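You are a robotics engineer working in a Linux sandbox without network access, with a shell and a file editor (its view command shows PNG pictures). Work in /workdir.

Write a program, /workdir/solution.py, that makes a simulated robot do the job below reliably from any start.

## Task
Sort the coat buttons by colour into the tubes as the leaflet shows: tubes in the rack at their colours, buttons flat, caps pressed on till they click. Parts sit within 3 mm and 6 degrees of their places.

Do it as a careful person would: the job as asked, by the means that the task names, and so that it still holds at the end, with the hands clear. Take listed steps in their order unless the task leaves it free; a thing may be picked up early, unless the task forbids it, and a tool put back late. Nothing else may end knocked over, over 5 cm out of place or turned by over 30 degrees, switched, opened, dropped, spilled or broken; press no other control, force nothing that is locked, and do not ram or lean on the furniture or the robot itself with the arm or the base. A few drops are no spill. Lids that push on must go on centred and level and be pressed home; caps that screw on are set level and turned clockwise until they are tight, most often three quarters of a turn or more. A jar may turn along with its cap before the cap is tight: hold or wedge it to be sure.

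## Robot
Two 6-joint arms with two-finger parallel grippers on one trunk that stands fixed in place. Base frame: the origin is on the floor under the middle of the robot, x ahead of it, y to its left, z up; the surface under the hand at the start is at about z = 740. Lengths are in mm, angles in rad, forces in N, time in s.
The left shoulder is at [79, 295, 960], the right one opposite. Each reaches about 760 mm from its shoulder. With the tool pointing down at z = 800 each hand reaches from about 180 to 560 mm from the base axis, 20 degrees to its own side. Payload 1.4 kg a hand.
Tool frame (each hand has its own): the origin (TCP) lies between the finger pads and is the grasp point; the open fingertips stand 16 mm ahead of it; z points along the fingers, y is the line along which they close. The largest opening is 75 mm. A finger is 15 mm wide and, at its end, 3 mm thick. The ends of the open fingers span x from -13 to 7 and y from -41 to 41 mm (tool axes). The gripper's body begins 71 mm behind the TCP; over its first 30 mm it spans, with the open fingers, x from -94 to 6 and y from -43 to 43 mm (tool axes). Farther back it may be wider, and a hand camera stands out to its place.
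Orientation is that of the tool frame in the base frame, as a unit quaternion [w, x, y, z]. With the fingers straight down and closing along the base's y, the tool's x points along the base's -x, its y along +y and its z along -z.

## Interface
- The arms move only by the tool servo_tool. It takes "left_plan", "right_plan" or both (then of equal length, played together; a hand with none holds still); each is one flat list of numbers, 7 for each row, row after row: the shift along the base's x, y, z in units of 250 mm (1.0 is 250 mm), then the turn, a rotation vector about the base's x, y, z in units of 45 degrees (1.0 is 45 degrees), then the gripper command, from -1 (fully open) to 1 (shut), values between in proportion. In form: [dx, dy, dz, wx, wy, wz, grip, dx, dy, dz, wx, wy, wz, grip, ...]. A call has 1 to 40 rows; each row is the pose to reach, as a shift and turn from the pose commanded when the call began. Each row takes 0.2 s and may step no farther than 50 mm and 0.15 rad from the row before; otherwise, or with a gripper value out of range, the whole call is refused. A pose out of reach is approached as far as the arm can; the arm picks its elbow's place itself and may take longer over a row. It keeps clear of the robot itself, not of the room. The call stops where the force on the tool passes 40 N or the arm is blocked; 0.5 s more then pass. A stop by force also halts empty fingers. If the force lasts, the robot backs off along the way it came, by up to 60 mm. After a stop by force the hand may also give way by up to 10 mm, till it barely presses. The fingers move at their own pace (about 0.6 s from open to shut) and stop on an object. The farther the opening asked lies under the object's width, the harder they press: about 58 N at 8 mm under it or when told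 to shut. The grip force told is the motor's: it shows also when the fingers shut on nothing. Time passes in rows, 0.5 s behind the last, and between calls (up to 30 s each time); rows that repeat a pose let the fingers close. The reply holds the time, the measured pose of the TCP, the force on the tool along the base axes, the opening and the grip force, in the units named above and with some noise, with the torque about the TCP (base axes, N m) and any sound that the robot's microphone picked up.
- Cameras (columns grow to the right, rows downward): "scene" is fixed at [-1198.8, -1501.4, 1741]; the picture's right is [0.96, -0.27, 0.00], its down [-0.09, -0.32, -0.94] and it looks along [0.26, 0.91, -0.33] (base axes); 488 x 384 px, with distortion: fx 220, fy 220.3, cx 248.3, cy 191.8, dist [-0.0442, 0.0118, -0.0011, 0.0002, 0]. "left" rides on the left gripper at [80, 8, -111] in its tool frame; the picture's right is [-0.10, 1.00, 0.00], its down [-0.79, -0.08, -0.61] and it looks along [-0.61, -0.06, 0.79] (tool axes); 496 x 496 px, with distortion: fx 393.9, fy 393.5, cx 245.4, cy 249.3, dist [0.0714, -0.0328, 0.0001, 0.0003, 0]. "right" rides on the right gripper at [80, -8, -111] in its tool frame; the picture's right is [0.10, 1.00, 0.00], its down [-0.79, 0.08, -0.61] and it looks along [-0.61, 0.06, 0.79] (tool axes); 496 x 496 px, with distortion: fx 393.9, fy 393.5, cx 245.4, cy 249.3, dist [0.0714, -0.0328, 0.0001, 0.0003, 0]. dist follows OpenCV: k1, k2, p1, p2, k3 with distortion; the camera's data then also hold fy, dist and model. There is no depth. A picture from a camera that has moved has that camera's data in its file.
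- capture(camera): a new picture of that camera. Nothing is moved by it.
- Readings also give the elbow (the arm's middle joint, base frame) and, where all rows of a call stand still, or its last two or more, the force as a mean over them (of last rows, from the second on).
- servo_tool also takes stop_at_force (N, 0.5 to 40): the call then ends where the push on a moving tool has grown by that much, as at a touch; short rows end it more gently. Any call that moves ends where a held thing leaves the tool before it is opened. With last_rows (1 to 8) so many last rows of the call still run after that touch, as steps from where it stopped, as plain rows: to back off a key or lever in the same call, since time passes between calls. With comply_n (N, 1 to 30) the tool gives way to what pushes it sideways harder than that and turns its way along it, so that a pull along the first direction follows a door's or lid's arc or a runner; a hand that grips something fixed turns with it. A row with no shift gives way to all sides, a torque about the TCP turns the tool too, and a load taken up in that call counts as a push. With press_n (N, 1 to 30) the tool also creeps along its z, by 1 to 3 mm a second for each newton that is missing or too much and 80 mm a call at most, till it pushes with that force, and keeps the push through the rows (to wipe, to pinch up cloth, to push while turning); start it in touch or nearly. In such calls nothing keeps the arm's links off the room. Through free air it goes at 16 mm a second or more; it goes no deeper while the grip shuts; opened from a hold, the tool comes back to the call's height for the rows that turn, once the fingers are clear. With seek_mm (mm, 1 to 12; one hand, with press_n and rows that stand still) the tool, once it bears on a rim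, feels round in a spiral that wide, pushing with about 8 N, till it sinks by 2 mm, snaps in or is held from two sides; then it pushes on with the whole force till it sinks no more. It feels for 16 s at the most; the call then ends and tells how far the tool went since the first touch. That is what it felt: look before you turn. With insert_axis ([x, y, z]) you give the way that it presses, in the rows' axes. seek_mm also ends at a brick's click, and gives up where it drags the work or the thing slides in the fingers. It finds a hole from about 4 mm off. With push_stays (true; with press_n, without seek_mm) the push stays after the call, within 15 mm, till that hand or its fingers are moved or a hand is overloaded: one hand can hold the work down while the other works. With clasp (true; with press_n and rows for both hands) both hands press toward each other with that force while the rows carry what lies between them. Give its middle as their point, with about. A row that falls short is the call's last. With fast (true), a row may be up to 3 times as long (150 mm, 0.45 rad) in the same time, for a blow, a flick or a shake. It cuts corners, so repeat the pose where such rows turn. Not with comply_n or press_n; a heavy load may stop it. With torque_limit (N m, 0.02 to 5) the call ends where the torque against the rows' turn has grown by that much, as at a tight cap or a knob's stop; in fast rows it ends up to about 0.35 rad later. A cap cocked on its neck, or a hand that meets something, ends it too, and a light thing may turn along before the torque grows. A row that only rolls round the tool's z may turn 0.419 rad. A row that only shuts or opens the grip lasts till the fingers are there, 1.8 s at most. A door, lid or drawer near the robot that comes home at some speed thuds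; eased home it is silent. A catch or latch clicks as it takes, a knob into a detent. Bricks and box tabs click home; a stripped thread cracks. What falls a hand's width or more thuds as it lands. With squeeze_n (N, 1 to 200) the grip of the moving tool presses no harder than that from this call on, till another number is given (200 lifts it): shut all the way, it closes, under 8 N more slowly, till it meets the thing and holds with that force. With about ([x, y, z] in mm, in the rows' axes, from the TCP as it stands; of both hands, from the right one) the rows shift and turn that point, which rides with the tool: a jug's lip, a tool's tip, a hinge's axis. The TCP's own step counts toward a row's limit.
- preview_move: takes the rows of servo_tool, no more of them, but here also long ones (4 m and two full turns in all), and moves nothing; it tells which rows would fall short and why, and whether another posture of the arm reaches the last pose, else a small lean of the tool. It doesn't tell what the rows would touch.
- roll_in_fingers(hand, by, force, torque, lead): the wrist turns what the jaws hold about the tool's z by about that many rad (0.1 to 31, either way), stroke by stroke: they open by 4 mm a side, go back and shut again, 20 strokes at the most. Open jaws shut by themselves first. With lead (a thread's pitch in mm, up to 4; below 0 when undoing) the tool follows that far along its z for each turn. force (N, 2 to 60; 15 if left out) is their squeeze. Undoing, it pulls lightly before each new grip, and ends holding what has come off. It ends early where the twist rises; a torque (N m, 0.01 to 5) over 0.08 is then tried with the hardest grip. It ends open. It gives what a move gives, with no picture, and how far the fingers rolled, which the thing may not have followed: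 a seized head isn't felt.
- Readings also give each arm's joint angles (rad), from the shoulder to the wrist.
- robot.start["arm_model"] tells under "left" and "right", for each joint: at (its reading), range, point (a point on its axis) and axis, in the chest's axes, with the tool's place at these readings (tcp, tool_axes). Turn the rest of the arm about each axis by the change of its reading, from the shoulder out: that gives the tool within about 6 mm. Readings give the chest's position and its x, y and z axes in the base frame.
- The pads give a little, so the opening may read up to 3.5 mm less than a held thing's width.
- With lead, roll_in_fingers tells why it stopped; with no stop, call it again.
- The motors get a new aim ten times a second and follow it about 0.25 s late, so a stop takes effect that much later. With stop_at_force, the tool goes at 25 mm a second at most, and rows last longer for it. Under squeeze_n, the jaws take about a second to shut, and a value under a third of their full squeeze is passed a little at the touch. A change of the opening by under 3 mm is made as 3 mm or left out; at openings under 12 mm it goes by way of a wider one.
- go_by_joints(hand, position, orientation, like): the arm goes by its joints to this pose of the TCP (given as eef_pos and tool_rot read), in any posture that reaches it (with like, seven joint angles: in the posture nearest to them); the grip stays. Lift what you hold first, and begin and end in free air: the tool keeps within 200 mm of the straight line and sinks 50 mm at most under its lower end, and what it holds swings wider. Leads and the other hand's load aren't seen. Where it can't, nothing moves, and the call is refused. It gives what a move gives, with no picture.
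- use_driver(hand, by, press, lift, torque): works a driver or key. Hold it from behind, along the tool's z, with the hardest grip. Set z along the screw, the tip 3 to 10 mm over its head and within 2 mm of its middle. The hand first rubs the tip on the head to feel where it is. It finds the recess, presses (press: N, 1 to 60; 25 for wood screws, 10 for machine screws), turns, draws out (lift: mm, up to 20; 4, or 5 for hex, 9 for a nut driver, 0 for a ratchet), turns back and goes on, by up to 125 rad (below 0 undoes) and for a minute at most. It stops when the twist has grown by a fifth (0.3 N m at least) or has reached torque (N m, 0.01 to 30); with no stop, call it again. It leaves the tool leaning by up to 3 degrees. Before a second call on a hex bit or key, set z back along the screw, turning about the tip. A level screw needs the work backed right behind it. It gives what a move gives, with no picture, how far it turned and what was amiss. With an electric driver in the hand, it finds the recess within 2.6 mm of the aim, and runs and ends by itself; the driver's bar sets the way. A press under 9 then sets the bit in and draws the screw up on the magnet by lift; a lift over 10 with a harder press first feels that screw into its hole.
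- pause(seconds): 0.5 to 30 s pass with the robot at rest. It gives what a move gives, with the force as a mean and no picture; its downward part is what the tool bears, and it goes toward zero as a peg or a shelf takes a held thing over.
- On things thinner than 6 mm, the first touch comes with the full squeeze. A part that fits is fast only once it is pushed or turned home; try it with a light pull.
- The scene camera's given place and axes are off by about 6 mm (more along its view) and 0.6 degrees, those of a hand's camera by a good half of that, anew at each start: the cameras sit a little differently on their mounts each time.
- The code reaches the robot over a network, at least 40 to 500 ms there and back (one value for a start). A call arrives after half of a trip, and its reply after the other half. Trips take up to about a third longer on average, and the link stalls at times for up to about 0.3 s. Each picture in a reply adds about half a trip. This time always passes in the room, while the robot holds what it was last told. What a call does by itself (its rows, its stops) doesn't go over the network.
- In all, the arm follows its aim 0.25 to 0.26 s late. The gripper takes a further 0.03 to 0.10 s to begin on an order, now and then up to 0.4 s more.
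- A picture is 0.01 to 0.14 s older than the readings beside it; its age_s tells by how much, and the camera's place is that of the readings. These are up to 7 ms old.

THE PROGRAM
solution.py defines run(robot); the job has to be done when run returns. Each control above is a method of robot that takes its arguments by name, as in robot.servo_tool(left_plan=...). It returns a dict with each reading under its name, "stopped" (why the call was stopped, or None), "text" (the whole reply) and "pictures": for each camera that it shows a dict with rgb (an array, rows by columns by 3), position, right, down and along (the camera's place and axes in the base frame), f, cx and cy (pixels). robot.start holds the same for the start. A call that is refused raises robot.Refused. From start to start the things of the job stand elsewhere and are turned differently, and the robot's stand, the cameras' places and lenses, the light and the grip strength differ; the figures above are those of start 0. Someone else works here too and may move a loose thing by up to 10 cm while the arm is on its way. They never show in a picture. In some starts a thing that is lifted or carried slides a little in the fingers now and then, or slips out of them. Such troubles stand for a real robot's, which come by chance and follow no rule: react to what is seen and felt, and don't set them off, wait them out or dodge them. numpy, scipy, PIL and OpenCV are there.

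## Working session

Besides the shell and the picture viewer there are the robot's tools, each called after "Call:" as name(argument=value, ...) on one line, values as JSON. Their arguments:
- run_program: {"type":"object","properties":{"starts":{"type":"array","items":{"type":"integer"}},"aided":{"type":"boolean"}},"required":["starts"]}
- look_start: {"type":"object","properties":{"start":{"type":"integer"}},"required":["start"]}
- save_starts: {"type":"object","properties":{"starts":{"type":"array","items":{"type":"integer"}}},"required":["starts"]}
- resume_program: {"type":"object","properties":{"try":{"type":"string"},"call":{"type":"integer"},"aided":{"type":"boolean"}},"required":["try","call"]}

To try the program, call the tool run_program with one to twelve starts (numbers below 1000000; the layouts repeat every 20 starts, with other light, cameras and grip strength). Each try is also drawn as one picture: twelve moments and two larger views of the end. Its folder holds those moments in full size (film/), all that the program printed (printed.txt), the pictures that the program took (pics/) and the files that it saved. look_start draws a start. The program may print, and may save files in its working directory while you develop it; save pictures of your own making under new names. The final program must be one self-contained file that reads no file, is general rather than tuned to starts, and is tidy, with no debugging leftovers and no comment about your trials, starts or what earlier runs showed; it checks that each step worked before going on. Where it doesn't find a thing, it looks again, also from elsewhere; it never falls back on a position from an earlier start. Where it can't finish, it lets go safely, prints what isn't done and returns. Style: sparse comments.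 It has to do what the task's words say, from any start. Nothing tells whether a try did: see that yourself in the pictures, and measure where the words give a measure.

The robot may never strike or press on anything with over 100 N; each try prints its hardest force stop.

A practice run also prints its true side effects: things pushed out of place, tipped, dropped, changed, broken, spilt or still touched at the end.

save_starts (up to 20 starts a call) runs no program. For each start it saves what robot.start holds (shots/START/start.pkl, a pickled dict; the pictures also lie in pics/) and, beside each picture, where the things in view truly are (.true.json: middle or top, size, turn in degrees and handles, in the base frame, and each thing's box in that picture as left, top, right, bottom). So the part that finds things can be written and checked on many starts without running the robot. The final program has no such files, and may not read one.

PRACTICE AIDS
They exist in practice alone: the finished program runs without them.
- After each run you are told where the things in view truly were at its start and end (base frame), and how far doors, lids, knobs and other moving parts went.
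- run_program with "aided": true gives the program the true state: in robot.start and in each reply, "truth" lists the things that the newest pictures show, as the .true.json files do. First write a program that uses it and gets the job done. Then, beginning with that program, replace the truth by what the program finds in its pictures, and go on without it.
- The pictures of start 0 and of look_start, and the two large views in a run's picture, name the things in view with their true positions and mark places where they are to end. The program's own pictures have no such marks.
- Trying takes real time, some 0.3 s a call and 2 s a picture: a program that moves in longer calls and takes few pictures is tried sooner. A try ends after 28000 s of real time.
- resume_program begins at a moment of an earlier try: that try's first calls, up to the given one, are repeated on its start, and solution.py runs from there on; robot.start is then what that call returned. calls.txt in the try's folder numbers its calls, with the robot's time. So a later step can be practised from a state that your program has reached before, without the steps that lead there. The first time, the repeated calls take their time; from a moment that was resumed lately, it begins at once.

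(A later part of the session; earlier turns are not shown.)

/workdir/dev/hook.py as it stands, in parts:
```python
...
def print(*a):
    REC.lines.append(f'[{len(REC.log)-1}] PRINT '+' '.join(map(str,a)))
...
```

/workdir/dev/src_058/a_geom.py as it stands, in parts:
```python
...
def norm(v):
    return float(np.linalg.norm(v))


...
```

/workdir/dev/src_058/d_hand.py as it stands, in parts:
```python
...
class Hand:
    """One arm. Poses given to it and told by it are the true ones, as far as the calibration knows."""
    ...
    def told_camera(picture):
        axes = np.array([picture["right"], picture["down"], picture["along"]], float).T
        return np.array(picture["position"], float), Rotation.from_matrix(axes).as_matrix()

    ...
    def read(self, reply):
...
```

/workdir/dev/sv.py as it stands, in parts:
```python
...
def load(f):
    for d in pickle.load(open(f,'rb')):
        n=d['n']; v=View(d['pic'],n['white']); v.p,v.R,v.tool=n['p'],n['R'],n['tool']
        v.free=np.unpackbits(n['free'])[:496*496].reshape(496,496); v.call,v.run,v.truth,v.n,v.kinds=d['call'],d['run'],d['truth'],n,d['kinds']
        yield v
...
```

View /workdir/runs/059_start532/film.png

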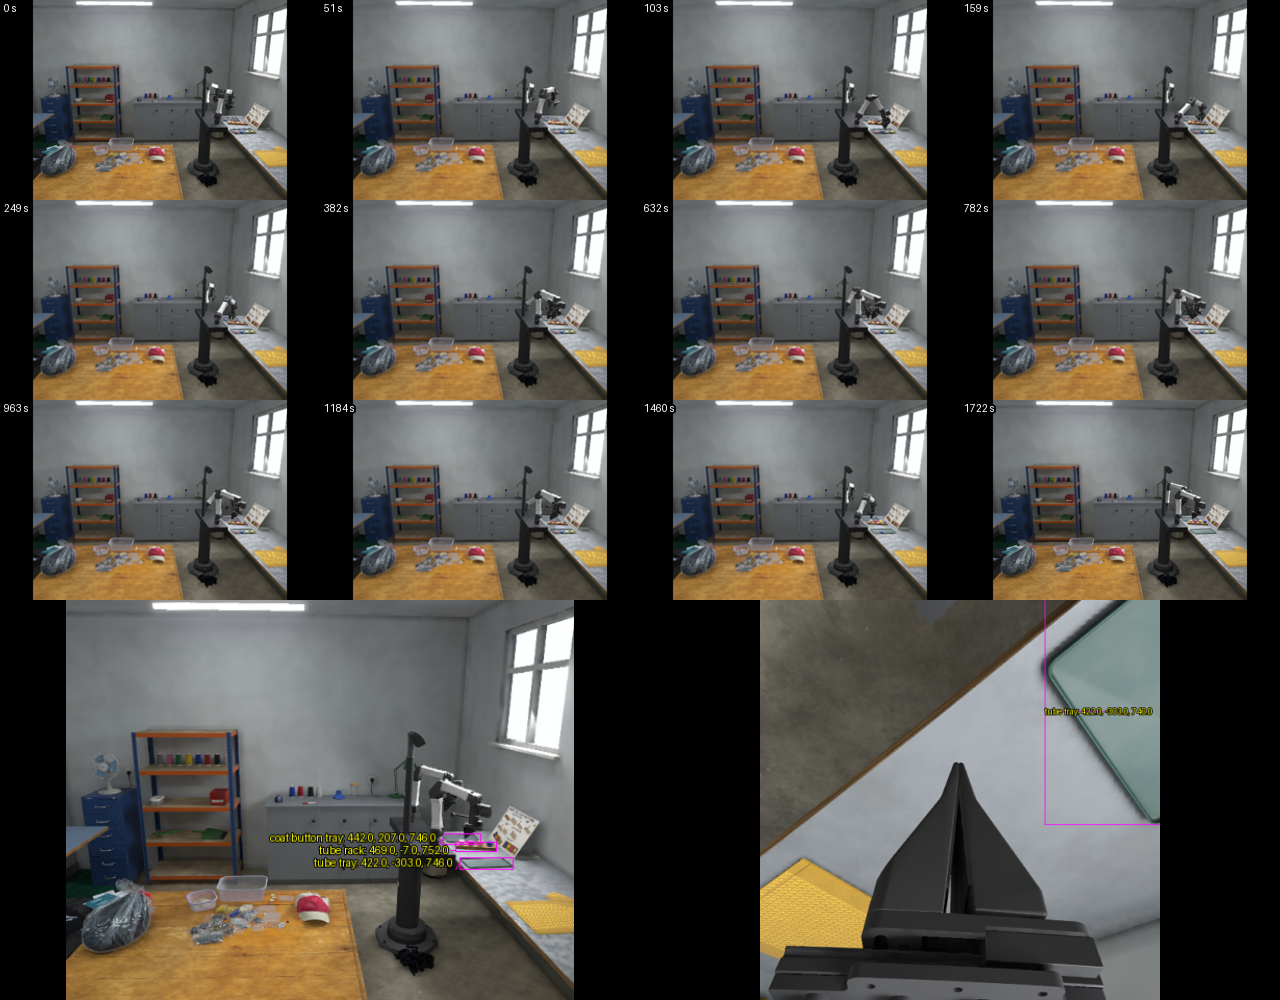

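View /workdir/dev/m0.png

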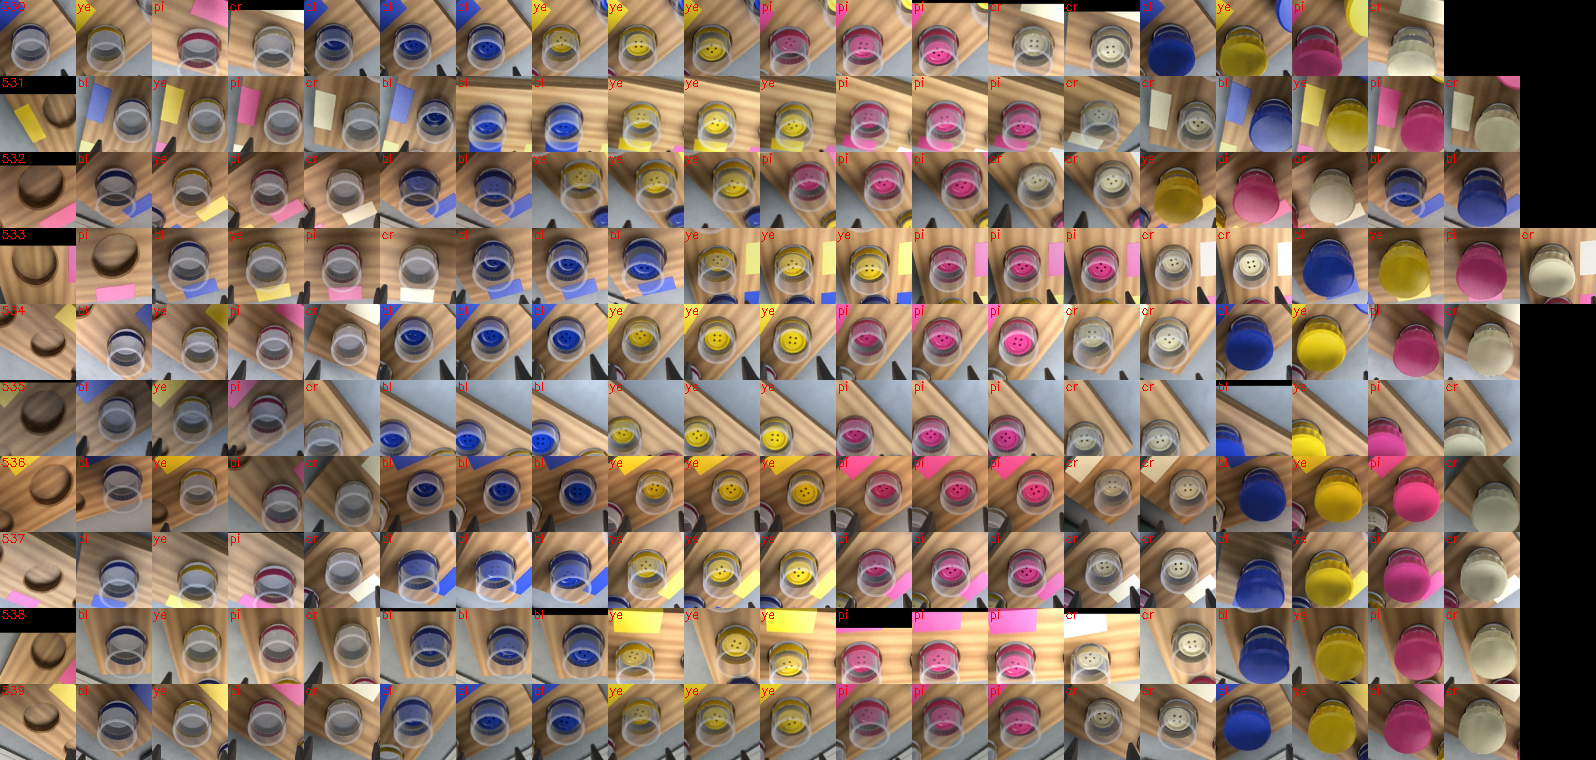

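```bash
cd /workdir && cat dev/calls.py dev/replay.py dev/full.py | head -90; head -5 runs/059_start532/calls.txt | cut -c1-250; for s in 530 531 532 533 534 535 536 537 538 539; do echo -n "$s $(grep -ci 'snap\|click' runs/059_start$s/calls.txt); "; done; ls runs/059_start532/pics | wc -l
```

```text
import pickle,numpy as np,sys
np.set_printoptions(suppress=True,precision=1)
log,notes=pickle.load(open(f'/workdir/runs/{sys.argv[1]}/log.pkl','rb'))
for i in range(int(sys.argv[2]),int(sys.argv[3])+1):
    n,kw,o=log[i]
    if n!='servo_tool': print(i,n); continue
    h='left' if 'left_plan' in kw else 'right'; pl=kw[h+'_plan']
    print(i,h[0],o[h+'_eef_pos'],o[h+'_width'],len(pl)//7,np.array(pl[-7:-4])*250,'F',o[h+'_contact_force'])
exec(open('dev/lib.py').read())
class Fake:
    Refused=ValueError
    def capture(self,camera): return dict(pictures={camera:self.pic})
def piclist(run,name):
    return sorted((int(os.path.basename(f).split('_')[0]),f) for f in glob.glob(f'runs/{run}/pics/*_{name}.png'))[1:]
def look(job,hand,f,width=75):
    d=json.load(open(f[:-4]+'.json')); d['rgb']=cv2.imread(f)[...,::-1]; job.robot.pic=d; hand.width=width
    eye,axes=hand.told_camera(d); R=axes@hand.told_mount[1].T; p=eye-R@hand.told_mount[0]
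    if hand.chain.inverse(p,R,hand.q) is None: hand.q=hand.guess(p)
    return hand.look()
def calibrated(run,verbose=False):
    r=Fake(); r.start=pickle.load(open(f'shots/{run.split("start")[-1]}/start.pkl','rb')); job=Job(r)
    for hand in job.hands:
        L=piclist(run,hand.name); i=0
        while not hand.mount_shift.any() and i<12:
            v=look(job,hand,L[i][1]); hand.tints.append(table_white(v)); hand.white=np.median(hand.tints,0); v.balance(hand.white); hand.find_fingertips(v); i+=1
        v=look(job,hand,L[i][1]); hand.tints.append(table_white(v)); hand.white=np.median(hand.tints,0); i+=1
        while not job.see_rack(hand,look(job,hand,L[i][1]),widely=True): i+=1
        for n,f in L[i+1:i+5]:
            ok=job.see_rack(hand,look(job,hand,f))
            if verbose: print(hand.name,n,ok is not None,job.calibration.x[-3:])
        hand.calibrated=True
    return job
def hold(hand,kind,v):
    R=v.tool[1]; p,R0=grip_pose(UP*kind.grip_height,heading_of(R),pitch_of(R)); t=-p@R0*[1,0,1]
    hand.held=Part(kind,'blue',t,R0.T@rot(UP*heading_of(R)))
import sys,glob,cv2,numpy as np,os
run,size,cols=sys.argv[1],int(sys.argv[2]),int(sys.argv[3]); want=[int(a) for a in sys.argv[4:]]; ims=[]
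fs={int(os.path.basename(f).split('_')[0]):f for f in glob.glob(f'/workdir/runs/{run}/pics/*t.png')}
for n in want:
    if n in fs:
        im=cv2.resize(cv2.imread(fs[n]),(size,size),interpolation=cv2.INTER_AREA); cv2.putText(im,str(n)+fs[n].split('_')[-1][0],(3,16),0,.55,(0,0,255),2); ims.append(im)
ims+=[np.zeros_like(ims[0])]*(-len(ims)%cols)
cv2.imwrite('/workdir/dev/m0.png',np.vstack([np.hstack(ims[i:i+cols]) for i in range(0,len(ims),cols)]))
1 3.2 s servo_tool
2 5.3 s servo_tool
3 5.4 s capture
4 7.2 s servo_tool
5 7.2 s capture
530 0; 531 0; 532 0; 533 0; 534 0; 535 0; 536 0; 537 0; 538 0; 539 0; 496
```

```bash
cd /workdir && cat src/d_hand.py
```

```text
class Calibration:
    """Kalman filter over both arms' errors and the rack's place."""

    # joint zeros, joint gains, sag, base play, tool shift, camera turn, stand tilt and height
    SIGMA = np.array([0.04] * 6 + [0.006] * 6 + [0.002, 0.002, 0.01, 0.015] + [0.0008]
                     + [1.5] * 3 + [0.006] * 3 + [0.002, 0.002, 2.0])
    N = len(SIGMA)

    def __init__(self):
        self.x = np.zeros(2 * self.N + 3)
        self.x[[16, 16 + self.N]] = 0.0026
        self.P = spread(*self.SIGMA, *self.SIGMA, 1, 1, 1)

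    def errors(self, hand, x=None):
        return (self.x if x is None else x)[hand.index * self.N:(hand.index + 1) * self.N]

    def rack(self, x=None):
        x = self.x if x is None else x
        return np.array([x[-3], x[-2], RACK_Z]), rot(UP * x[-1])

    def has_rack(self):
        return self.P[-1, -1] < 0.5

    def forget_rack(self, t, yaw):
        self.x[-3:] = t[0], t[1], yaw
        self.P[-3:], self.P[:, -3:] = 0, 0
        self.P[-3:, -3:] = spread(40, 40, 0.15)

    def loosen_rack(self):
        self.P[-3:, -3:] += spread(10, 10, 0.1)

    def predict(self, hand, view):
        """Where the rack should appear in this view's frame, and how that depends on the state."""
        def apparent(x):
            p, R = hand.camera(view.q, view.play, self.errors(hand, x))
            t, Q = self.rack(x)
            back = view.R @ R.T
            return view.p + back @ (t - p), back @ Q

        t, R = apparent(self.x)
        H = np.zeros((6, len(self.x)))
        for i in [*range(hand.index * self.N, (hand.index + 1) * self.N), -3, -2, -1]:
            x = self.x.copy()
            x[i] += 1e-4
            t1, R1 = apparent(x)
            H[:, i] = np.r_[t1 - t, rotvec(R1 @ R.T)] / 1e-4
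        return t, R, H

    def update(self, hand, view, fit):
        self.P[-3:, -3:] += spread(0.1, 0.1, 0.0005)
        noise = np.linalg.inv(fit.info + np.linalg.inv(spread(50, 50, 50, 0.3, 0.3, 0.3)))
        noise += spread(0.5, 0.5, 0.4, 0.004, 0.004, 0.003)
        before = self.x.copy()
        for _ in range(2):
            t, R, H = self.predict(hand, view)
            surprise = np.r_[fit.t - t, rotvec(fit.R @ R.T)] + H @ (self.x - before)
            gain = self.P @ H.T @ np.linalg.inv(H @ self.P @ H.T + noise)
            self.x = before + gain @ surprise
        self.P = self.P - gain @ H @ self.P
        self.P = (self.P + self.P.T) / 2


class Hand:
    """One arm. Poses given to it and told by it are the true ones, as far as the calibration knows."""

    MIDDLE = np.array([0, 0.6, 1.2, 1.1, 1.57, 0])
    PLAY = 0.0026
    SLACK = np.array([1.6, 6, 5, 4, 2.4, 2.8]) / 1000  # a joint moves only once its aim leads by more
    STIFFNESS = np.array([80, 80, 80, 10, 10, 10]) * 1000.0  # N mm / rad
    WEIGHT = np.array([1, 1, 0.6, 30, 30, 30])
    DAMPING = spread(40, 40, 40, 20, 20, 10)

    def __init__(self, robot, name, calibration):
        start = robot.start
        self.robot, self.name, self.calibration = robot, name, calibration
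        self.index, self.side = (0, 1) if name == "left" else (1, -1)
        self.chain = Chain(start["arm_model"][name], np.array(start["chest position"], float))
        self.q = self.q_aim = self.q_goal = self.chain.rest
        self.play = 0.0  # where the base joint stands in its play, -1 to 1
        self.grip = -1.0
        self.strain = 0.0  # the way asked of it since it last moved
        self.drags = [2.2] * 6  # pushes at which the hand still sank through free air
        self.white, self.tints = np.ones(3), []
        p, R = self.chain.tcp, self.chain.tool
        self.aim, self.aim_age = (p, R), 0
        self.heard = ""
        eye, axes = self.told_camera(start["pictures"][name])
        self.told_mount = (eye - p) @ R, R.T @ axes
        self.mount_shift, self.tip_pixels = np.zeros(3), ([], [])
        self.calibrated = self.parked = False
        self.held = None  # a part, placed in the tool frame
        self.gripped = None  # where in the tool frame that part is expected
        self.span = None  # the opening with which it is held
        self.source = None  # where it was taken
        self.read(start)

    @staticmethod
    def told_camera(picture):
        axes = np.array([picture["right"], picture["down"], picture["along"]], float).T
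        return np.array(picture["position"], float), Rotation.from_matrix(axes).as_matrix()

    def forward(self, q, play=0.0, e=None):
        e = self.calibration.errors(self) if e is None else e
        levers = self.chain.forward(q)[2][2, 1:5] / np.array([60, 100, 200, 200])
        dq = e[:6] + e[6:12] * (q - self.MIDDLE) - np.r_[-e[16] * play, e[12:16] * levers, 0]
        p, R, J = self.chain.forward(q + dq)
        tilt = rot([e[23], e[24], 0])
        return self.chain.shoulder + tilt @ (p + R @ e[17:20] - self.chain.shoulder) + UP * e[25], tilt @ R, J

    def camera(self, q, play, e=None):
        e = self.calibration.errors(self) if e is None else e
        p, R, _ = self.forward(q, play, e)
        eye, axes = self.told_mount
        turn = rot(e[20:23])
        return p + R @ (TIP + turn @ (eye + self.mount_shift - TIP)), R @ turn @ axes

    def pose(self):
        return self.forward(self.q, self.play)[:2]

    def solve(self, p, R, q=None):
        return self.chain.inverse(p, R, self.q if q is None else q, self.forward)

    def bearing(self, p):
        return np.arctan2(*(p - self.chain.shoulder)[1::-1])

    def guess(self, p):
        return self.MIDDLE + np.r_[-self.side * self.bearing(p), np.zeros(5)]

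    def posture(self, p, R, elbow=0.5):
        """Joint angles for this pose with room to spare, or None."""
        q = self.solve(p, R, self.guess(p))
        low, high = self.chain.limits.T
        if q is None or q[2] < elbow or (q < low + 0.08).any() or (q > high - 0.08).any():
            return None
        p, R, _ = self.chain.forward(q)
        eye, body = p + R @ self.told_mount[0], finger_hulls(0)[-1] @ R.T + p
        body_clear = ((body[:, 0] > STAND_X + 14) | (body[:, 2] > STAND_Z + 10)).all()
        return q if body_clear and (eye[0] > STAND_X + 31 or eye[2] > STAND_Z + 24) else None

    def rows(self, aims):
        p0, R0 = self.aim
        plan = [float(v) for p, R in aims for v in (*(p - p0) / 250, *rotvec(R @ R0.T) / (np.pi / 4), self.grip)]
        return {self.name + "_plan": plan}

    def can_follow(self, postures):
        """Whether the robot would let the arm through these postures."""
        if np.abs(postures[0] - self.q_aim)[[0, 5]].sum() > 2.5:
            postures = [(self.q_aim + postures[0]) / 2] + postures
        try:
            reply = self.robot.preview_move(**self.rows([self.chain.forward(q)[:2] for q in postures]))
        except self.robot.Refused:
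            return False
        dbg('print', text='    preview ' + reply['text'][:150]) if 'fall short' in reply['text'] else None  #dbg
        return not any("fall short" in key for key in reply)

    def note(self, p, R):
        q = self.chain.inverse(p, R, self.q)
        q = self.joints if q is None else q
        self.play = float(np.clip(self.play - (q[0] - self.q[0]) / self.PLAY, -1, 1))
        self.q = q

    def read(self, reply):
        self.reply = reply
        self.joints = np.array(reply[self.name + "_joint angles"])[Chain.JOINTS]
        w, x, y, z = reply[self.name + "_tool_rot"]
        self.note(np.array(reply[self.name + "_eef_pos"], float), Rotation.from_quat([x, y, z, w]).as_matrix())
        self.width = reply[self.name + "_width"]
        self.heard += str(reply.get("heard", ""))
        self.force = np.array(reply[self.name + "_contact_force"], float)  #dbg

    def send(self, aims, **options):
        """Play aims, given as readings, one a row; tells why the call was stopped, or None."""
        for first in range(0, len(aims), 40):
            self.read(self.robot.servo_tool(**self.rows(aims[first:first + 40]), **options))
            self.aim = aims[first:first + 40][-1]
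            self.aim_age += len(aims[first:first + 40])
            stopped = self.reply["stopped"]
            if stopped or any("out of reach" in key for key in self.reply):
                dbg('print', text='OUT ' + str([v for k, v in self.reply.items() if 'out of reach' in k]))  #dbg
                self.q_aim = self.q_goal = self.q
                self.aim, self.aim_age = self.chain.forward(self.q)[:2], np.inf
                return stopped or "out of reach"
        return None

    def renew_aim(self):
        """Rows count from the robot's aim, which drifts and is only roughly known after a stop: set it outright."""
        p, R = self.aim
        x, y, z, w = Rotation.from_matrix(R).as_quat()
        try:
            self.read(self.robot.go_by_joints(hand=self.name, position=list(p), orientation=[w, x, y, z],
                                              like=list(self.reply[self.name + "_joint angles"])))
            self.aim_age = np.inf if self.reply["stopped"] else 0
        except self.robot.Refused:
            pass

    def drive(self, targets, stride=40.0, rest=0):
        """Lead the joints' aims through these angles."""
        aims = []
        for q in targets:
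            (p0, R0, _), (p1, R1, _) = self.chain.forward(self.q_aim), self.chain.forward(q)
            n = int(np.ceil(max(norm(p1 - p0) / stride, norm(rotvec(R1 @ R0.T)) * 360 / stride,
                                np.abs(q - self.q_aim).max() * 200 / stride, 0.1)))
            aims += [self.chain.forward(self.q_aim + k / n * (q - self.q_aim))[:2] for k in range(1, n + 1)]
            self.q_aim = q
        return self.send(aims + aims[-1:] * rest)

    def angles(self, p, R):
        """Heading and pitch, the heading counted from the arm's bearing so that the wrist turns the free way."""
        return np.array([self.bearing(p) + wrap(heading_of(R) - self.bearing(p)), pitch_of(R)])

    def move(self, p, R):
        """Go straight through free air to this pose, to within some millimetres."""
        p0, R0, _ = self.forward(self.q_goal)
        first, last = self.angles(p0, R0), self.angles(p, R)
        n = int(max(norm(p - p0) / 75, norm(last - first))) + 1
        targets = []
        for k in np.arange(1, n + 1) / n:
            q = self.solve(p0 + k * (p - p0), attitude(*first + k * (last - first)) if k < 1 else R, self.q_goal)
            if q is not None:
                self.q_goal = q
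                targets.append(q)
        if q is None:
            self.q_goal = self.q_aim
            raise Trouble("a pose is out of reach")
        return self.drive(targets, rest=1)

    def focus(self):
        """The point that is steered: the load's foot, or the fingers' ends."""
        return self.held.t if self.held else TIP * [0.5, 0, 1]

    def miss(self, p, R):
        """How far that point is from where this pose would have it."""
        p1, R1 = self.pose()
        return p1 - p + (R1 - R) @ self.focus()

    def step(self, p, R, stride=8.0):
        """A short move that also takes up what the joints' friction has left of the last one."""
        q = self.solve(p, R, self.q_goal)
        if q is None:
            raise Trouble("a pose is out of reach")
        p0, R0, _ = self.forward(self.q_goal)
        _, R1, J = self.forward(self.q, self.play)
        J[:3] += np.cross(J[3:].T, R1 @ self.focus()).T
        J, miss = J * self.WEIGHT[:, None], np.r_[-self.miss(p0, R0), rotvec(R0 @ R1.T)] * self.WEIGHT
        change = q - self.q_goal + np.linalg.solve(J.T @ J + self.DAMPING, J.T @ miss)
        way = np.sign(change)
        slack = np.maximum(0, self.SLACK - way * (self.q_aim - self.joints))
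        change += way * slack * np.minimum(1, np.linalg.norm(J, axis=0) * np.abs(change) / 1.5)
        self.q_goal, before = q, self.miss(p, R)
        stopped = self.drive([self.q_aim + change], stride)
        self.strain = 0.0 if norm(self.miss(p, R) - before) > 0.25 * norm(before) else self.strain + norm(before)
        if self.strain > 32 and not stopped:
            return self.relax() or "it is caught"
        return stopped

    def yielding(self, q, force):
        """How far the joints' aims must lead for the fingertips to push with this force."""
        _, R, J = self.chain.forward(q)
        return force @ (J[:3] + np.cross(J[3:].T, R @ TIP).T) / self.STIFFNESS

    def bearing_down(self):
        """The downward push, friction included, that the aim's lead stands for."""
        give = self.chain.forward(self.q)[2][2] @ self.yielding(self.q, UP)
        return (self.chain.forward(self.q)[0] - self.aim[0])[2] / give

    def touch(self):
        """The downward push beyond what friction takes."""
        return self.bearing_down() - np.median(self.drags[-25:])

    def relax(self):
        """Take the aim back to the tool, so that it presses no more."""
        self.q_goal, self.strain = self.q, 0.0
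        return self.drive([self.q], stride=12.0)

    def set_jaws(self, width):
        self.grip = float(np.clip(1 - 2 * width / MAX_OPENING, -1, 1))

    def jaws(self, width, rows=3, **options):
        self.set_jaws(width)
        return self.send([self.aim] * rows, **options)

    def release(self, width):
        """Open the fingers so wide, but not where that would hold a tube from within."""
        self.jaws(width)
        if self.width < width - 5:
            self.jaws(self.width - 8)

    def look(self):
        picture = self.robot.capture(camera=self.name)["pictures"][self.name]
        eye, axes = self.told_camera(picture)
        R = axes @ self.told_mount[1].T
        self.note(eye - R @ self.told_mount[0], R)
        view = View(picture, self.white)
        view.q, view.play = self.q, self.play
        self.place_view(view)
        p, R = view.tool
        margin = 3 if self.mount_shift.any() else 16
        view.free = view.without([hull @ R.T + p for hull in finger_hulls(self.width)], margin)
        dbg('view', hand=self, view=view)  #dbg
        return view

    def place_view(self, view):
        view.p, view.R = self.camera(view.q, view.play)
        view.tool = self.forward(view.q, view.play)[:2]

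    def find_fingertips(self, view):
        """Correct the camera's place on the gripper, once each open fingertip has shown thrice at the same pixel."""
        p, R = view.tool
        rows, targets = [], []
        for side, pixels in zip((1, -1), self.tip_pixels):
            tip = p + R @ (TIP + [0, side * (self.width / 2 + 1.1), 0])
            guess = view.project(tip)
            outward = guess - view.project(tip - 10 * R[:, 2] + side * R[:, 1])
            pixel = fingertip_pixel(view, guess, outward / norm(outward))
            pixels += [] if pixel is None else [pixel]
            agreeing = max(([a for a in pixels if norm(a - b) < 0.8] for b in pixels), key=len, default=[])
            if len(agreeing) >= 3:
                ray = view.rays(np.median(agreeing, 0))[0]
                rows.append(np.eye(3) - np.outer(ray, ray) / (ray @ ray))
                targets.append(rows[-1] @ (tip - view.p))
        if len(rows) == 2:
            shift, miss = np.linalg.lstsq(np.vstack(rows), np.concatenate(targets), rcond=None)[:2]
            dbg('print', text=f'mount {shift @ R} miss {miss[0]:.2f} n {[len(a) for a in self.tip_pixels]}')  #dbg
            if norm(shift) < 14 and miss[0] < 1.5:
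                self.mount_shift = shift @ R

    def viewpoint(self, target, distance, pitch, swing=0.0, above=0.36):
        """The pose whose camera has the target at this distance, `above` rad over the picture's middle."""
        eye, axes = self.told_mount
        R = attitude(self.bearing(target) + swing, pitch)
        ray = R @ axes @ np.array([0, -np.sin(above), np.cos(above)])
        return target - distance * ray - R @ eye, R
```

```bash
cd /workdir && cat dev/mk.sh && sh dev/mk.sh && wc -l solution.py
```

```text
#!/bin/bash
cd /workdir; cat src/a_geom.py src/b_view.py src/c_*.py src/d_hand.py src/e_job.py "$@" dev/hook.py > solution.py; python3 -m py_compile solution.py; date
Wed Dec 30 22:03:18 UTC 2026
1934 solution.py
```

Call:
run_program(starts=[532,538,539], aided=true)

```text
start 532: the program ran to its end; ended at 1316 s after 1285 calls; force stops 0; side effects: none; picture: runs/060_start532/film.png
truly, at the start (base frame, mm): tube rack middle [469.0, -7.0, 752.0], turned 167.0 degrees; blue-banded tube middle [457.0, -265.0, 763.0], turned -88.0 degrees; coat button middle [405.0, 265.0, 747.0], turned -40.0 degrees; coat button middle [489.0, 205.0, 747.0], turned -91.0 degrees; coat button middle [340.0, 160.0, 747.0], turned -92.0 degrees; yellow-banded tube middle [313.0, -270.0, 763.0], turned -88.0 degrees; coat button middle [525.0, 260.0, 747.0], turned -48.0 degrees; coat button middle [458.0, 149.0, 747.0], turned -12.0 degrees; coat button middle [351.0, 271.0, 747.0], turned -38.0 degrees; coat button middle [430.0, 210.0, 747.0], turned -49.0 degrees; coat button middle [511.0, 147.0, 747.0], turned -50.0 degrees; cream-banded tube middle [385.0, -268.0, 763.0], turned -88.0 degrees; coat button middle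 [467.0, 263.0, 747.0], turned -73.0 degrees; coat button middle [399.0, 152.0, 747.0], turned -94.0 degrees; tube cap middle [387.0, -339.0, 751.0], turned -88.0 degrees; tube cap middle [531.0, -334.0, 751.0], turned -88.0 degrees
truly, at the end (base frame, mm): tube rack middle [469.0, -7.0, 752.0], turned 167.0 degrees; pink-banded tube middle [436.0, -6.0, 771.0], turned -53.0 degrees; coat button middle [436.0, -7.0, 759.0], turned -70.0 degrees; coat button middle [436.0, -5.0, 765.0], turned -78.0 degrees; coat button middle [436.0, -6.0, 771.0], turned -68.0 degrees; cream-banded tube middle [372.0, 8.0, 771.0], turned -53.0 degrees; coat button middle [373.0, 9.0, 759.0], turned -110.0 degrees; coat button middle [373.0, 9.0, 765.0], turned -116.0 degrees; tube cap middle [565.0, -35.0, 788.0], turned -53.0 degrees; coat button tray middle [431.0, 208.0, 746.0], turned -95.0 degrees; tube tray middle [422.0, -303.0, 746.0], turned -88.0 degrees

start 538: the program ran to its end; ended at 1589 s after 1392 calls; force stops 0; side effects: none; picture: runs/060_start538/film.png
truly, at the start (base frame, mm): tube rack middle [485.0, -85.0, 752.0], turned -139.0 degrees; blue-banded tube middle [497.0, -357.0, 763.0], turned -112.0 degrees; coat button middle [426.0, 220.0, 747.0], turned -38.0 degrees; coat button middle [511.0, 162.0, 747.0], turned -89.0 degrees; yellow-banded tube middle [364.0, -303.0, 763.0], turned -112.0 degrees; coat button middle [395.0, 165.0, 747.0], turned -51.0 degrees; coat button middle [482.0, 105.0, 747.0], turned -11.0 degrees; pink-banded tube middle [564.0, -384.0, 763.0], turned -112.0 degrees; coat button middle [372.0, 224.0, 747.0], turned -37.0 degrees; coat button middle [452.0, 165.0, 747.0], turned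 -47.0 degrees; coat button middle [535.0, 104.0, 747.0], turned -49.0 degrees; cream-banded tube middle [430.0, -330.0, 763.0], turned -112.0 degrees; coat button middle [488.0, 219.0, 747.0], turned -71.0 degrees; coat button middle [423.0, 106.0, 747.0], turned -92.0 degrees; tube cap middle [404.0, -396.0, 751.0], turned -112.0 degrees; tube cap middle [537.0, -450.0, 751.0], turned -112.0 degrees
truly, at the end (base frame, mm): tube rack middle [485.0, -85.0, 752.0], turned -139.0 degrees; blue-banded tube middle [564.0, -25.0, 771.0], turned -75.0 degrees; coat button middle [565.0, -24.0, 765.0], turned -97.0 degrees; coat button middle [564.0, -26.0, 771.0], turned -144.0 degrees; coat button middle [565.0, -25.0, 759.0], turned -110.0 degrees; yellow-banded tube middle [514.0, -69.0, 771.0], turned -80.0 degrees; coat button middle [514.0, -69.0, 759.0], turned -78.0 degrees; coat button middle [514.0, -68.0, 765.0], turned -73.0 degrees; coat button middle [513.0, -70.0, 771.0], turned -56.0 degrees; coat button middle [413.0, -153.0, 765.0], turned -118.0 degrees; coat button tray middle [477.0, 154.0, 746.0], turned -93.0 degrees; tube tray middle [450.0, -377.0, 746.0], turned -112.0 degrees

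start 539: the program ran to its end; ended at 1204 s after 1187 calls; force stops 0; side effects: none; picture: runs/060_start539/film.png
truly, at the start (base frame, mm): tube rack middle [459.0, -75.0, 752.0], turned -95.0 degrees; blue-banded tube middle [447.0, -343.0, 763.0], turned -106.0 degrees; coat button middle [356.0, 250.0, 747.0], turned -36.0 degrees; coat button middle [443.0, 196.0, 747.0], turned -87.0 degrees; coat button middle [298.0, 141.0, 747.0], turned -88.0 degrees; yellow-banded tube middle [308.0, -302.0, 763.0], turned -106.0 degrees; coat button middle [476.0, 253.0, 747.0], turned -45.0 degrees; coat button middle [327.0, 194.0, 747.0], turned -49.0 degrees; coat button middle [417.0, 138.0, 747.0], turned -8.0 degrees; pink-banded tube middle [516.0, -363.0, 763.0], turned -106.0 degrees; coat button middle [302.0, 252.0, 747.0], turned -34.0 degrees; coat button middle [384.0, 196.0, 747.0], turned -45.0 degrees; coat button middle [470.0, 139.0, 747.0], turned -46.0 degrees; cream-banded tube middle [377.0, -322.0, 763.0], turned -106.0 degrees; coat button middle [418.0, 252.0, 747.0], turned -69.0 degrees; coat button middle [357.0, 137.0, 747.0], turned -90.0 degrees
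truly, at the end (base frame, mm): tube rack middle [459.0, -75.0, 752.0], turned -95.0 degrees; blue-banded tube middle [473.0, 23.0, 771.0], turned -63.0 degrees; coat button middle [474.0, 22.0, 759.0], turned -89.0 degrees; yellow-banded tube middle [467.0, -43.0, 771.0], turned -73.0 degrees; coat button middle [469.0, -42.0, 765.0], turned -74.0 degrees; coat button middle [468.0, -44.0, 759.0], turned -64.0 degrees; coat button middle [469.0, -43.0, 771.0], turned -31.0 degrees; pink-banded tube middle [462.0, -109.0, 771.0], turned -74.0 degrees; coat button middle [462.0, -109.0, 765.0], turned -57.0 degrees; coat button middle [462.0, -109.0, 759.0], turned -80.0 degrees; coat button middle [463.0, -110.0, 771.0], turned -88.0 degrees; cream-banded tube middle [458.0, -175.0, 771.0], turned -85.0 degrees; coat button middle [457.0, -176.0, 765.0], turned -147.0 degrees; coat button middle [458.0, -176.0, 759.0], turned -130.0 degrees; tube cap middle [473.0, 23.0, 788.0], turned -49.0 degrees; tube cap middle [458.0, -175.0, 788.0], turned -71.0 degrees
```

```bash
cd /workdir && cp dev/final_059.py solution.py && for s in 532 538 539; do echo == $s; grep -n "PRINT\|snap" runs/060_start$s/dbg.txt | cut -c1-140; done; python3 dev/slips.py 060 | head -12
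```

```text
== 532
134:[438] PRINT Trouble: the blue button slipped out of the fingers
375:[1105] HEARD heard: snap
400:[1168] HEARD heard: snap
424:[1226] HEARD heard: snap
446:[1280] HEARD heard: snap
448:[1285] PRINT Done.
== 538
182:[602] PRINT Trouble: the fingers did not get hold of the yellow button
213:[697] PRINT Trouble: the fingers did not get hold of the yellow button
377:[1200] HEARD heard: snap
402:[1272] HEARD heard: snap
423:[1330] HEARD heard: snap
446:[1388] HEARD heard: snap
448:[1392] PRINT Done.
== 539
327:[1002] HEARD heard: snap
348:[1058] HEARD heard: snap
372:[1115] HEARD heard: snap
400:[1183] HEARD heard: snap
402:[1187] PRINT Done.
41 [ 3 34  4]
060_start532 [438]  mouth pitch 25 lies [-3.1 -0.7  1.3] grips 2 [-1.9 -0.1 -0.6 26.7]
060_start538 [602]  nohold pitch 25 lies None grips 0 [3.6 0.5 4.4 0. ]
060_start538 [697]  nohold pitch 28 lies None grips 0 [ 4.8 -0.1  5.4 10.6]
z [-9,-2) 0/0 [-2,-1.5) 0/1 [-1.5,-1) 0/8 [-1,-0.5) 1/22 [-0.5,0) 0/5 [0,2) 0/2
clr [-1,1.3) 0/1 [1.3,1.7) 1/13 [1.7,2.1) 0/8 [2.1,2.5) 0/11 [2.5,2.9) 0/5 [2.9,5) 0/0
0 5 8 [-3.8 -0.9  2.2] [0.9 0.5 0.5]
5 15 6 [-1.9 -0.9  1.9] [1.2 0.2 0.4]
15 25 11 [-2.1 -0.8  1.7] [1.1 0.3 0.4]
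25 60 13 [-2.  -0.5  1.8] [0.9 0.4 0.3]
```

```bash
cd /workdir && cat > /tmp/seq.py <<'E'
exec(open('dev/lib.py').read())
import json
d=sys.argv[1]; a,b=int(sys.argv[2]),int(sys.argv[3])
for f in sorted(glob.glob(f'runs/{d}/pics/*t.json'),key=lambda f:int(os.path.basename(f).split('_')[0])):
    n=int(os.path.basename(f).split('_')[0])
    if a<=n<=b:
        j=json.load(open(f)); p,R=Hand.told_camera(j); ray=R@[0,-0.17,1]; tip=p+ray/norm(ray)*147
        print(n,f[-9],np.round(tip).astype(int),end=' | ')
E
python3 /tmp/seq.py 059_start532 60 150
```

```text
61 i [468  -7 820] | 65 i [ 243 -293  964] | 67 i [ 297 -240  998] | 70 i [ 294 -340  998] | 72 i [ 394 -286 1001] | 76 i [ 240 -238  966] | 78 i [ 383 -180  998] | 84 i [ 451 -268  809] | 88 i [ 451 -269  785] | 99 i [560 -35 835] | 104 i [563 -38 794] | 114 i [561 -37 773] | 118 i [557 -39 817] | 124 i [ 303 -273  808] | 127 i [ 304 -271  785] | 139 i [493 -24 834] | 143 i [493 -23 794] | 
```

```bash
cd /workdir && sed -i 's/f\[-9\]/f.split("_")[-1][0]/' /tmp/seq.py && python3 /tmp/seq.py 059_start532 235 720
```

```text
235 r [ 374 -270  814] | 240 r [ 371 -270  786] | 252 r [363   0 838] | 257 r [362   2 794] | 270 r [363   2 779] | 273 r [361   1 822] | 276 l [213 310 962] | 279 l [277 263 993] | 282 l [267 357 993] | 289 r [344 153 794] | 293 r [337 160 758] | 316 r [338 160 743] | 322 r [339 159 746] | 329 r [561 -39 813] | 333 r [562 -38 795] | 352 r [561 -37 787] | 355 r [556 -38 816] | 361 l [273  90 989] | 366 l [489 214 790] | 369 l [483 215 759] | 382 l [481 214 741] | 391 l [482 214 744] | 416 r [298 -71 788] | 419 r [294 -71 755] | 431 r [296 -72 736] | 438 r [299 -68 739] | 443 r [563 -38 819] | 446 r [564 -40 798] | 466 r [564 -38 787] | 478 r [562 -37 787] | 482 r [558 -38 817] | 489 l [272  91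 989] | 491 l [323 151 985] | 493 l [253 188 983] | 495 l [339  72 959] | 499 l [411 271 780] | 503 l [402 273 745] | 515 l [401 272 730] | 528 l [275  96 986] | 530 l [322 155 986] | 532 l [254 189 984] | 534 l [339  71 960] | 537 l [399 273 781] | 542 l [421 269 748] | 557 l [419 267 732] | 571 l [275  94 986] | 573 l [323 155 985] | 575 l [254 187 984] | 577 l [341  72 959] | 580 l [420 267 781] | 584 l [431 274 747] | 602 l [433 275 731] | 614 l [275  90 986] | 617 l [324 152 983] | 619 l [254 188 985] | 621 l [340  72 960] | 624 l [430 277 780] | 628 l [442 264 748] | 640 l [441 265 730] | 658 l [274  95 986] | 660 l [322 155 984] | 662 l [254 189 984] | 664 l [341  71 961] | 667 l [443 266 780] | 671 l [213 311 958] | 673 l [279 265 992] | 675 l [271 357 993] | 677 l [376 314 996] | 681 l [274  90 984] | 683 l [323 151 982] | 685 l [254 188 983] | 687 l [340  73 958] | 690 l [477 265 782] | 694 l [464 263 746] | 707 l [462 266 730] | 
```

```bash
cd /workdir && python3 dev/full.py 059_start532 330 5 499 503 515 537 542 557 580 584 602 624 628 640 667 690 707; sed -n 503,527p runs/059_start532/calls.txt | tr '\n' ';'
```

```text
503 573.6 s servo_tool;504 574.7 s servo_tool;505 575.7 s servo_tool;506 576.5 s servo_tool;507 577.3 s servo_tool;508 578.1 s servo_tool;509 578.9 s servo_tool;510 579.0 s capture;511 580.2 s servo_tool;512 581.0 s servo_tool;513 581.8 s servo_tool;514 583.0 s servo_tool;515 586.2 s servo_tool;516 587.6 s servo_tool;517 588.4 s servo_tool;518 594.3 s preview_move;519 594.4 s preview_move;520 600.0 s servo_tool;521 600.8 s go_by_joints;522 604.0 s servo_tool;523 604.1 s capture;524 607.0 s servo_tool;525 607.2 s capture;526 611.6 s servo_tool;527 611.7 s capture;
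```

View /workdir/dev/m0.png

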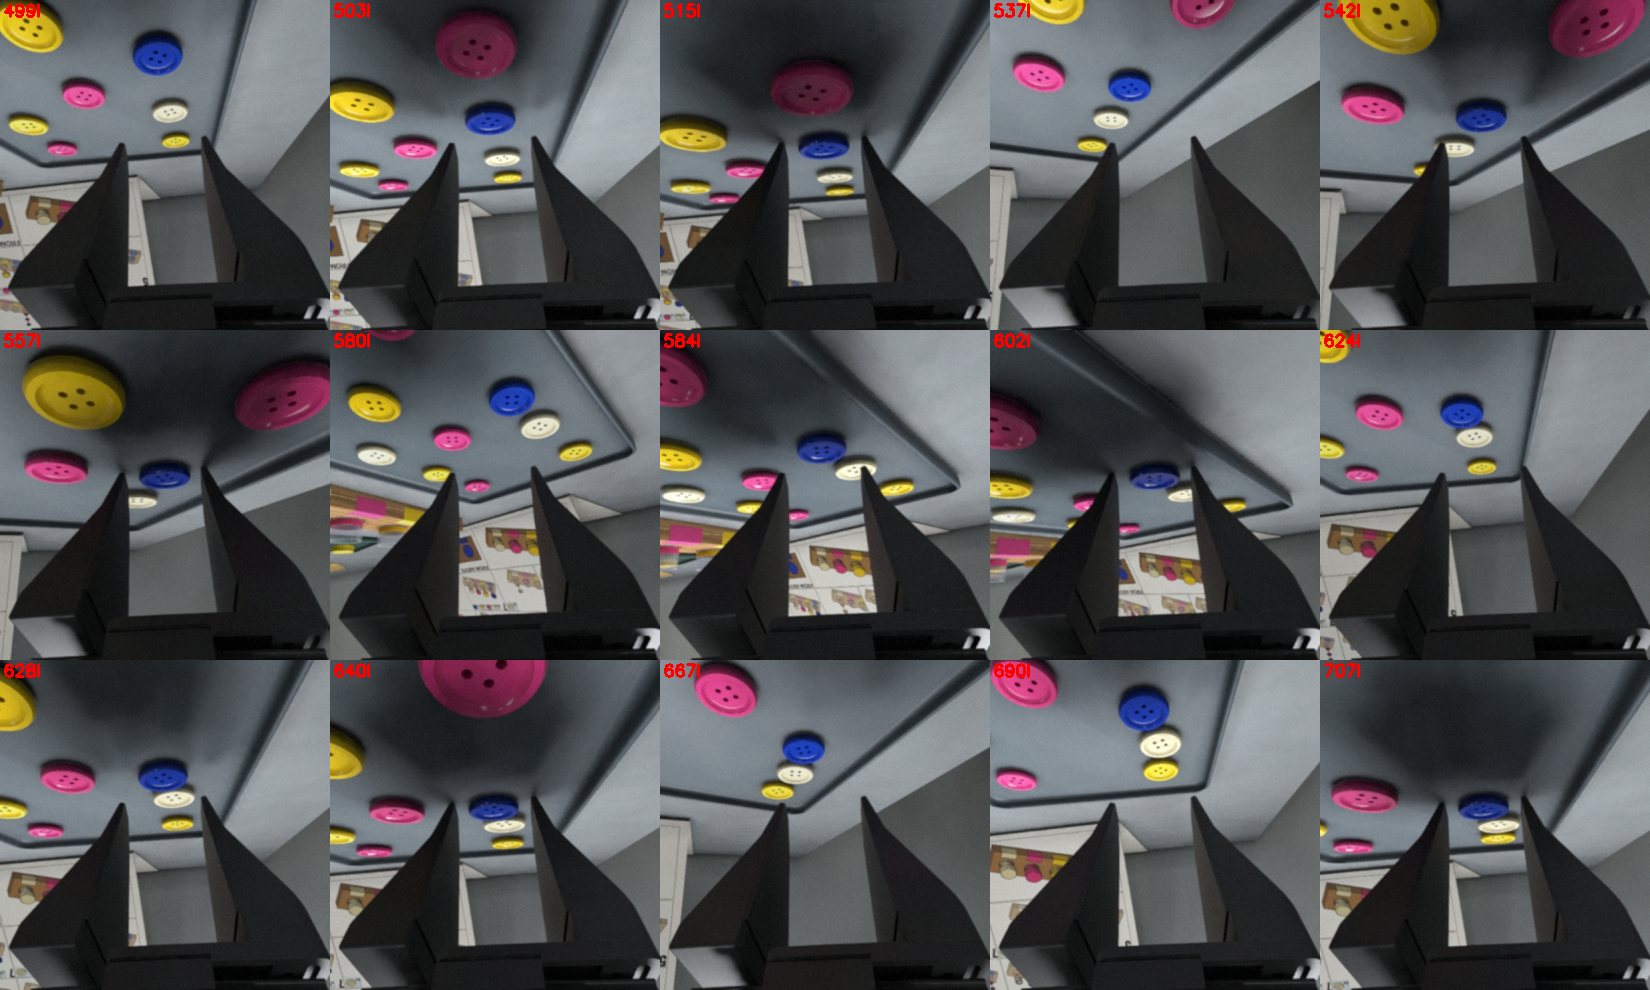

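```bash
cd /workdir && cat dev/hook.py | head -120; cat src/a_geom.py | sed -n 1,60p; sed -n 170,186p runs/060_start538/dbg.txt; sed -n 204,218p runs/060_start538/dbg.txt
```

```text
import pickle as _pickle, os as _os
class _Rec:
    def __init__(s,robot):
        s._r=robot; s.start=robot.start; s.Refused=robot.Refused; s.log=[('start',{},robot.start)]; s.notes=[]; s.truth=robot.start.get('truth'); s.t=0; s.lines=[]; s.pics=0
    def __getattr__(s,name):
        f=getattr(s._r,name)
        def g(**kw):
            o=f(**kw); s.log.append((name,kw,o)); s.truth=o.get('truth',s.truth); s.t=o.get('t',s.t)
            if o.get('stopped'): s.lines.append(f'[{len(s.log)-1}] STOP {o["stopped"]}')
            for l in o['text'].split('\n'):
                if l.startswith('heard'): s.lines.append(f'[{len(s.log)-1}] HEARD {l}')
            return o
        return g
    def note(s,**kw): kw['call']=len(s.log)-1; s.notes.append(kw)
    def save(s):
        _pickle.dump((s.log,s.notes),open('log.pkl','wb')); open('dbg.txt','w').write('\n'.join(s.lines)+'\n')
def dbg(what,**kw):
    out=lambda t:REC.lines.append(f'[{len(REC.log)-1}] {t}')
    if what=='print': out(kw['text'])
    elif what=='view':
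        h,v=kw['hand'],kw['view']
        REC.note(tag='view',p=v.p,R=v.R,tool=v.tool,hand=h.name,w=h.width,white=h.white,free=np.packbits(v.free),rack=h.calibration.rack(),q=v.q,play=v.play,
                 held=h.held and (h.held.kind.name,h.held.colour,h.held.t.copy(),h.held.R.copy()))
    elif what=='path':
        P=np.array(kw['path']); REC.note(tag='path',**kw)
        if kw['name']=='sink': out('    sink '+' '.join(f'{r[2]:.1f}' for r in P)+f' | xy {P[-1,:2]} worst {np.abs(P[P[:,2]<1][:,:2]).max(0,initial=0)} N {P[-1,3]:.1f}')
        elif len(P)>9 or P[:,1].min()<-4 or P[:,2].max()>4.5: out(f'    down n {len(P)} low {P[:,1].min():.1f} end {P[-1]} maxN {P[:,2].max():.1f}')
    elif what=='slip': out(f"SLIP at {kw['hand'].pose()[0]}")
    elif what=='truth':
        out('  TRUTH '+'; '.join(f"{t['name'].split()[-1]} {' '.join(str(int(c)) for c in t['centre'])} t{t['tilt']}" for t in (REC.truth or []) if norm(np.array(t['centre'])[:2]-kw['near'][:2])<32 and 'rack' not in t['name']))
    else:
        REC.note(tag=what,**kw)
        if what=='rack' and (kw['share']<.85 or norm(kw['dt'])>2.5): out(f"  rack n {kw['count']} share {kw['share']:.2f} dt {kw['dt']} dr {kw['dr']}")
_run=run; _print=print
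def print(*a):
    REC.lines.append(f'[{len(REC.log)-1}] PRINT '+' '.join(map(str,a)))
def run(robot):
    global REC
    REC=_Rec(robot); np.set_printoptions(suppress=True,precision=1,linewidth=200,floatmode='fixed')
    try: _run(REC)
    finally: REC.save()
"""Sort coat buttons into tubes by colour: tubes into the rack, buttons in, caps pressed on.

The joint readings are some degrees off, so each arm is calibrated against the rack as its camera
sees it, and every grasp and release is aimed from a close picture.
"""
from collections import Counter
from itertools import islice

import cv2
import numpy as np
from scipy.spatial.transform import Rotation

UP = np.array([0.0, 0.0, 1.0])
COLOURS = ("blue", "yellow", "pink", "cream")  # the leaflet's order, also along the rack
BUTTON_COUNT = dict(blue=3, yellow=3, pink=3, cream=2)

TABLE_Z, TRAY_Z, RACK_Z = 740.0, 744.0, 764.0
HOLE_DEPTH, TUBE_FLOOR, CAP_SEAT = 12.0, 4.0, 29.3
CARRY_Z = 835.0  # aimed at this height, a load clears capped tubes though the arm sags
STAND_X, STAND_Z = 172.0, 852.0  # front edge of the beam that carries the arms
RACK_HALF = (140.0, 40.0)
HOLES = {c: np.array([u, 6.0, 0.0]) for c, u in zip(COLOURS, (-99.0, -33.0, 33.0, 99.0))}
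LABEL_HALF, LABEL_BACK = 19.0, -22.0

MAX_OPENING = 75.0
TIP = np.array([6.0, 0.0, 16.0])  # the fingertips' corner on the camera's side, tool frame
CORNERS = np.array([TIP, TIP - [9, 0, 0]])
DOWN = np.diag([-1.0, 1.0, -1.0])


class Trouble(Exception):
    """A step that did not work out."""


def rot(v):
    return cv2.Rodrigues(np.asarray(v, float))[0]


def rotvec(R):
    return Rotation.from_matrix(R).as_rotvec()


def norm(v):
    return float(np.linalg.norm(v))


def wrap(a):
    return (a + np.pi) % (2 * np.pi) - np.pi


def attitude(heading, pitch):
    """Tool axes with the jaws level and the fingers pitched from straight down toward the heading."""
    return rot(UP * heading) @ rot([0, -pitch, 0]) @ DOWN


def heading_of(R):
    return np.arctan2(-R[0, 1], R[1, 1])


def yaw_of(R):
[574]   held [0.4 0.1 0.0]
[574]   aim off [ 0.5 -0.6 -1.8]
[577]   count 1 [ 0.0 40.0] attempt 0
[577]   TRUTH tube 513 -68 771 t0; button 514 -69 759 t0
[580] pick yellow button right pitch 25 swing 0.0
[583]   see yellow button yellow [ 0.9 -0.4  0.0] z 743.6
[587]   see yellow button yellow [-0.1 -0.3  0.0] z 743.6
[595]     sink 8.5 7.2 4.0 3.2 2.1 2.2 2.1 2.1 | xy [ 0.5 -0.8] worst [0.0 0.0] N 3.0
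[595]   floor 2.0
[596]   see yellow button yellow [-1.0 -2.4  0.0] z 745.7
[599]   rest [ 0.6  0.4 -0.5] [ 0.6  0.4 -0.5]
[600]   grip miss [3.6 0.5 4.4] width 0.0
[602] PRINT Trouble: the fingers did not get hold of the yellow button
[607] pick yellow button left pitch 28 swing 0.0
[610]   see yellow button yellow [-1.1  0.1  0.0] z 746.1
[614]   see yellow button yellow [-2.2  0.9  0.0] z 746.1
[624]     sink 8.9 8.0 4.7 2.4 -0.5 -2.6 -4.4 -4.4 -4.5 -4.8 | xy [4.9 0.2] worst [4.9 0.4] N 2.6
[675]   see yellow button yellow [ 7.2 -5.1  0.0] z 743.9
[679]   see yellow button yellow [-1.1  0.5  0.0] z 744.0
[690]     sink 8.3 7.7 4.5 2.4 1.2 -1.2 -2.6 -2.7 -2.6 -3.0 -2.6 | xy [ 2.0 -0.2] worst [2.0 0.3] N 3.6
[690]   floor -2.6
[691]   see yellow button yellow [ 2.5 -1.7 -0.0] z 741.4
[694]   rest [-1.7  0.6 -0.1] [-1.4  0.6  0.2]
[695] STOP stopped in row 3 (left hand): the held thing left the tool; the commanded pose is now the measured one
[695] OUT []
[695]   grip miss [ 4.8 -0.1  5.4] width 10.6
[697] PRINT Trouble: the fingers did not get hold of the yellow button
[699] pick yellow button left pitch 28 swing 0.6
[704]   see yellow button yellow [ 6.2 -6.3  0.0] z 741.8
[708]   see yellow button yellow [-0.4 -1.1  0.0] z 741.8
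[717]     sink 8.1 6.3 3.6 2.6 1.0 0.2 -0.0 -0.1 -0.3 | xy [-0.3 -0.7] worst [0.8 1.1] N 3.5
[717]   floor -0.3
```

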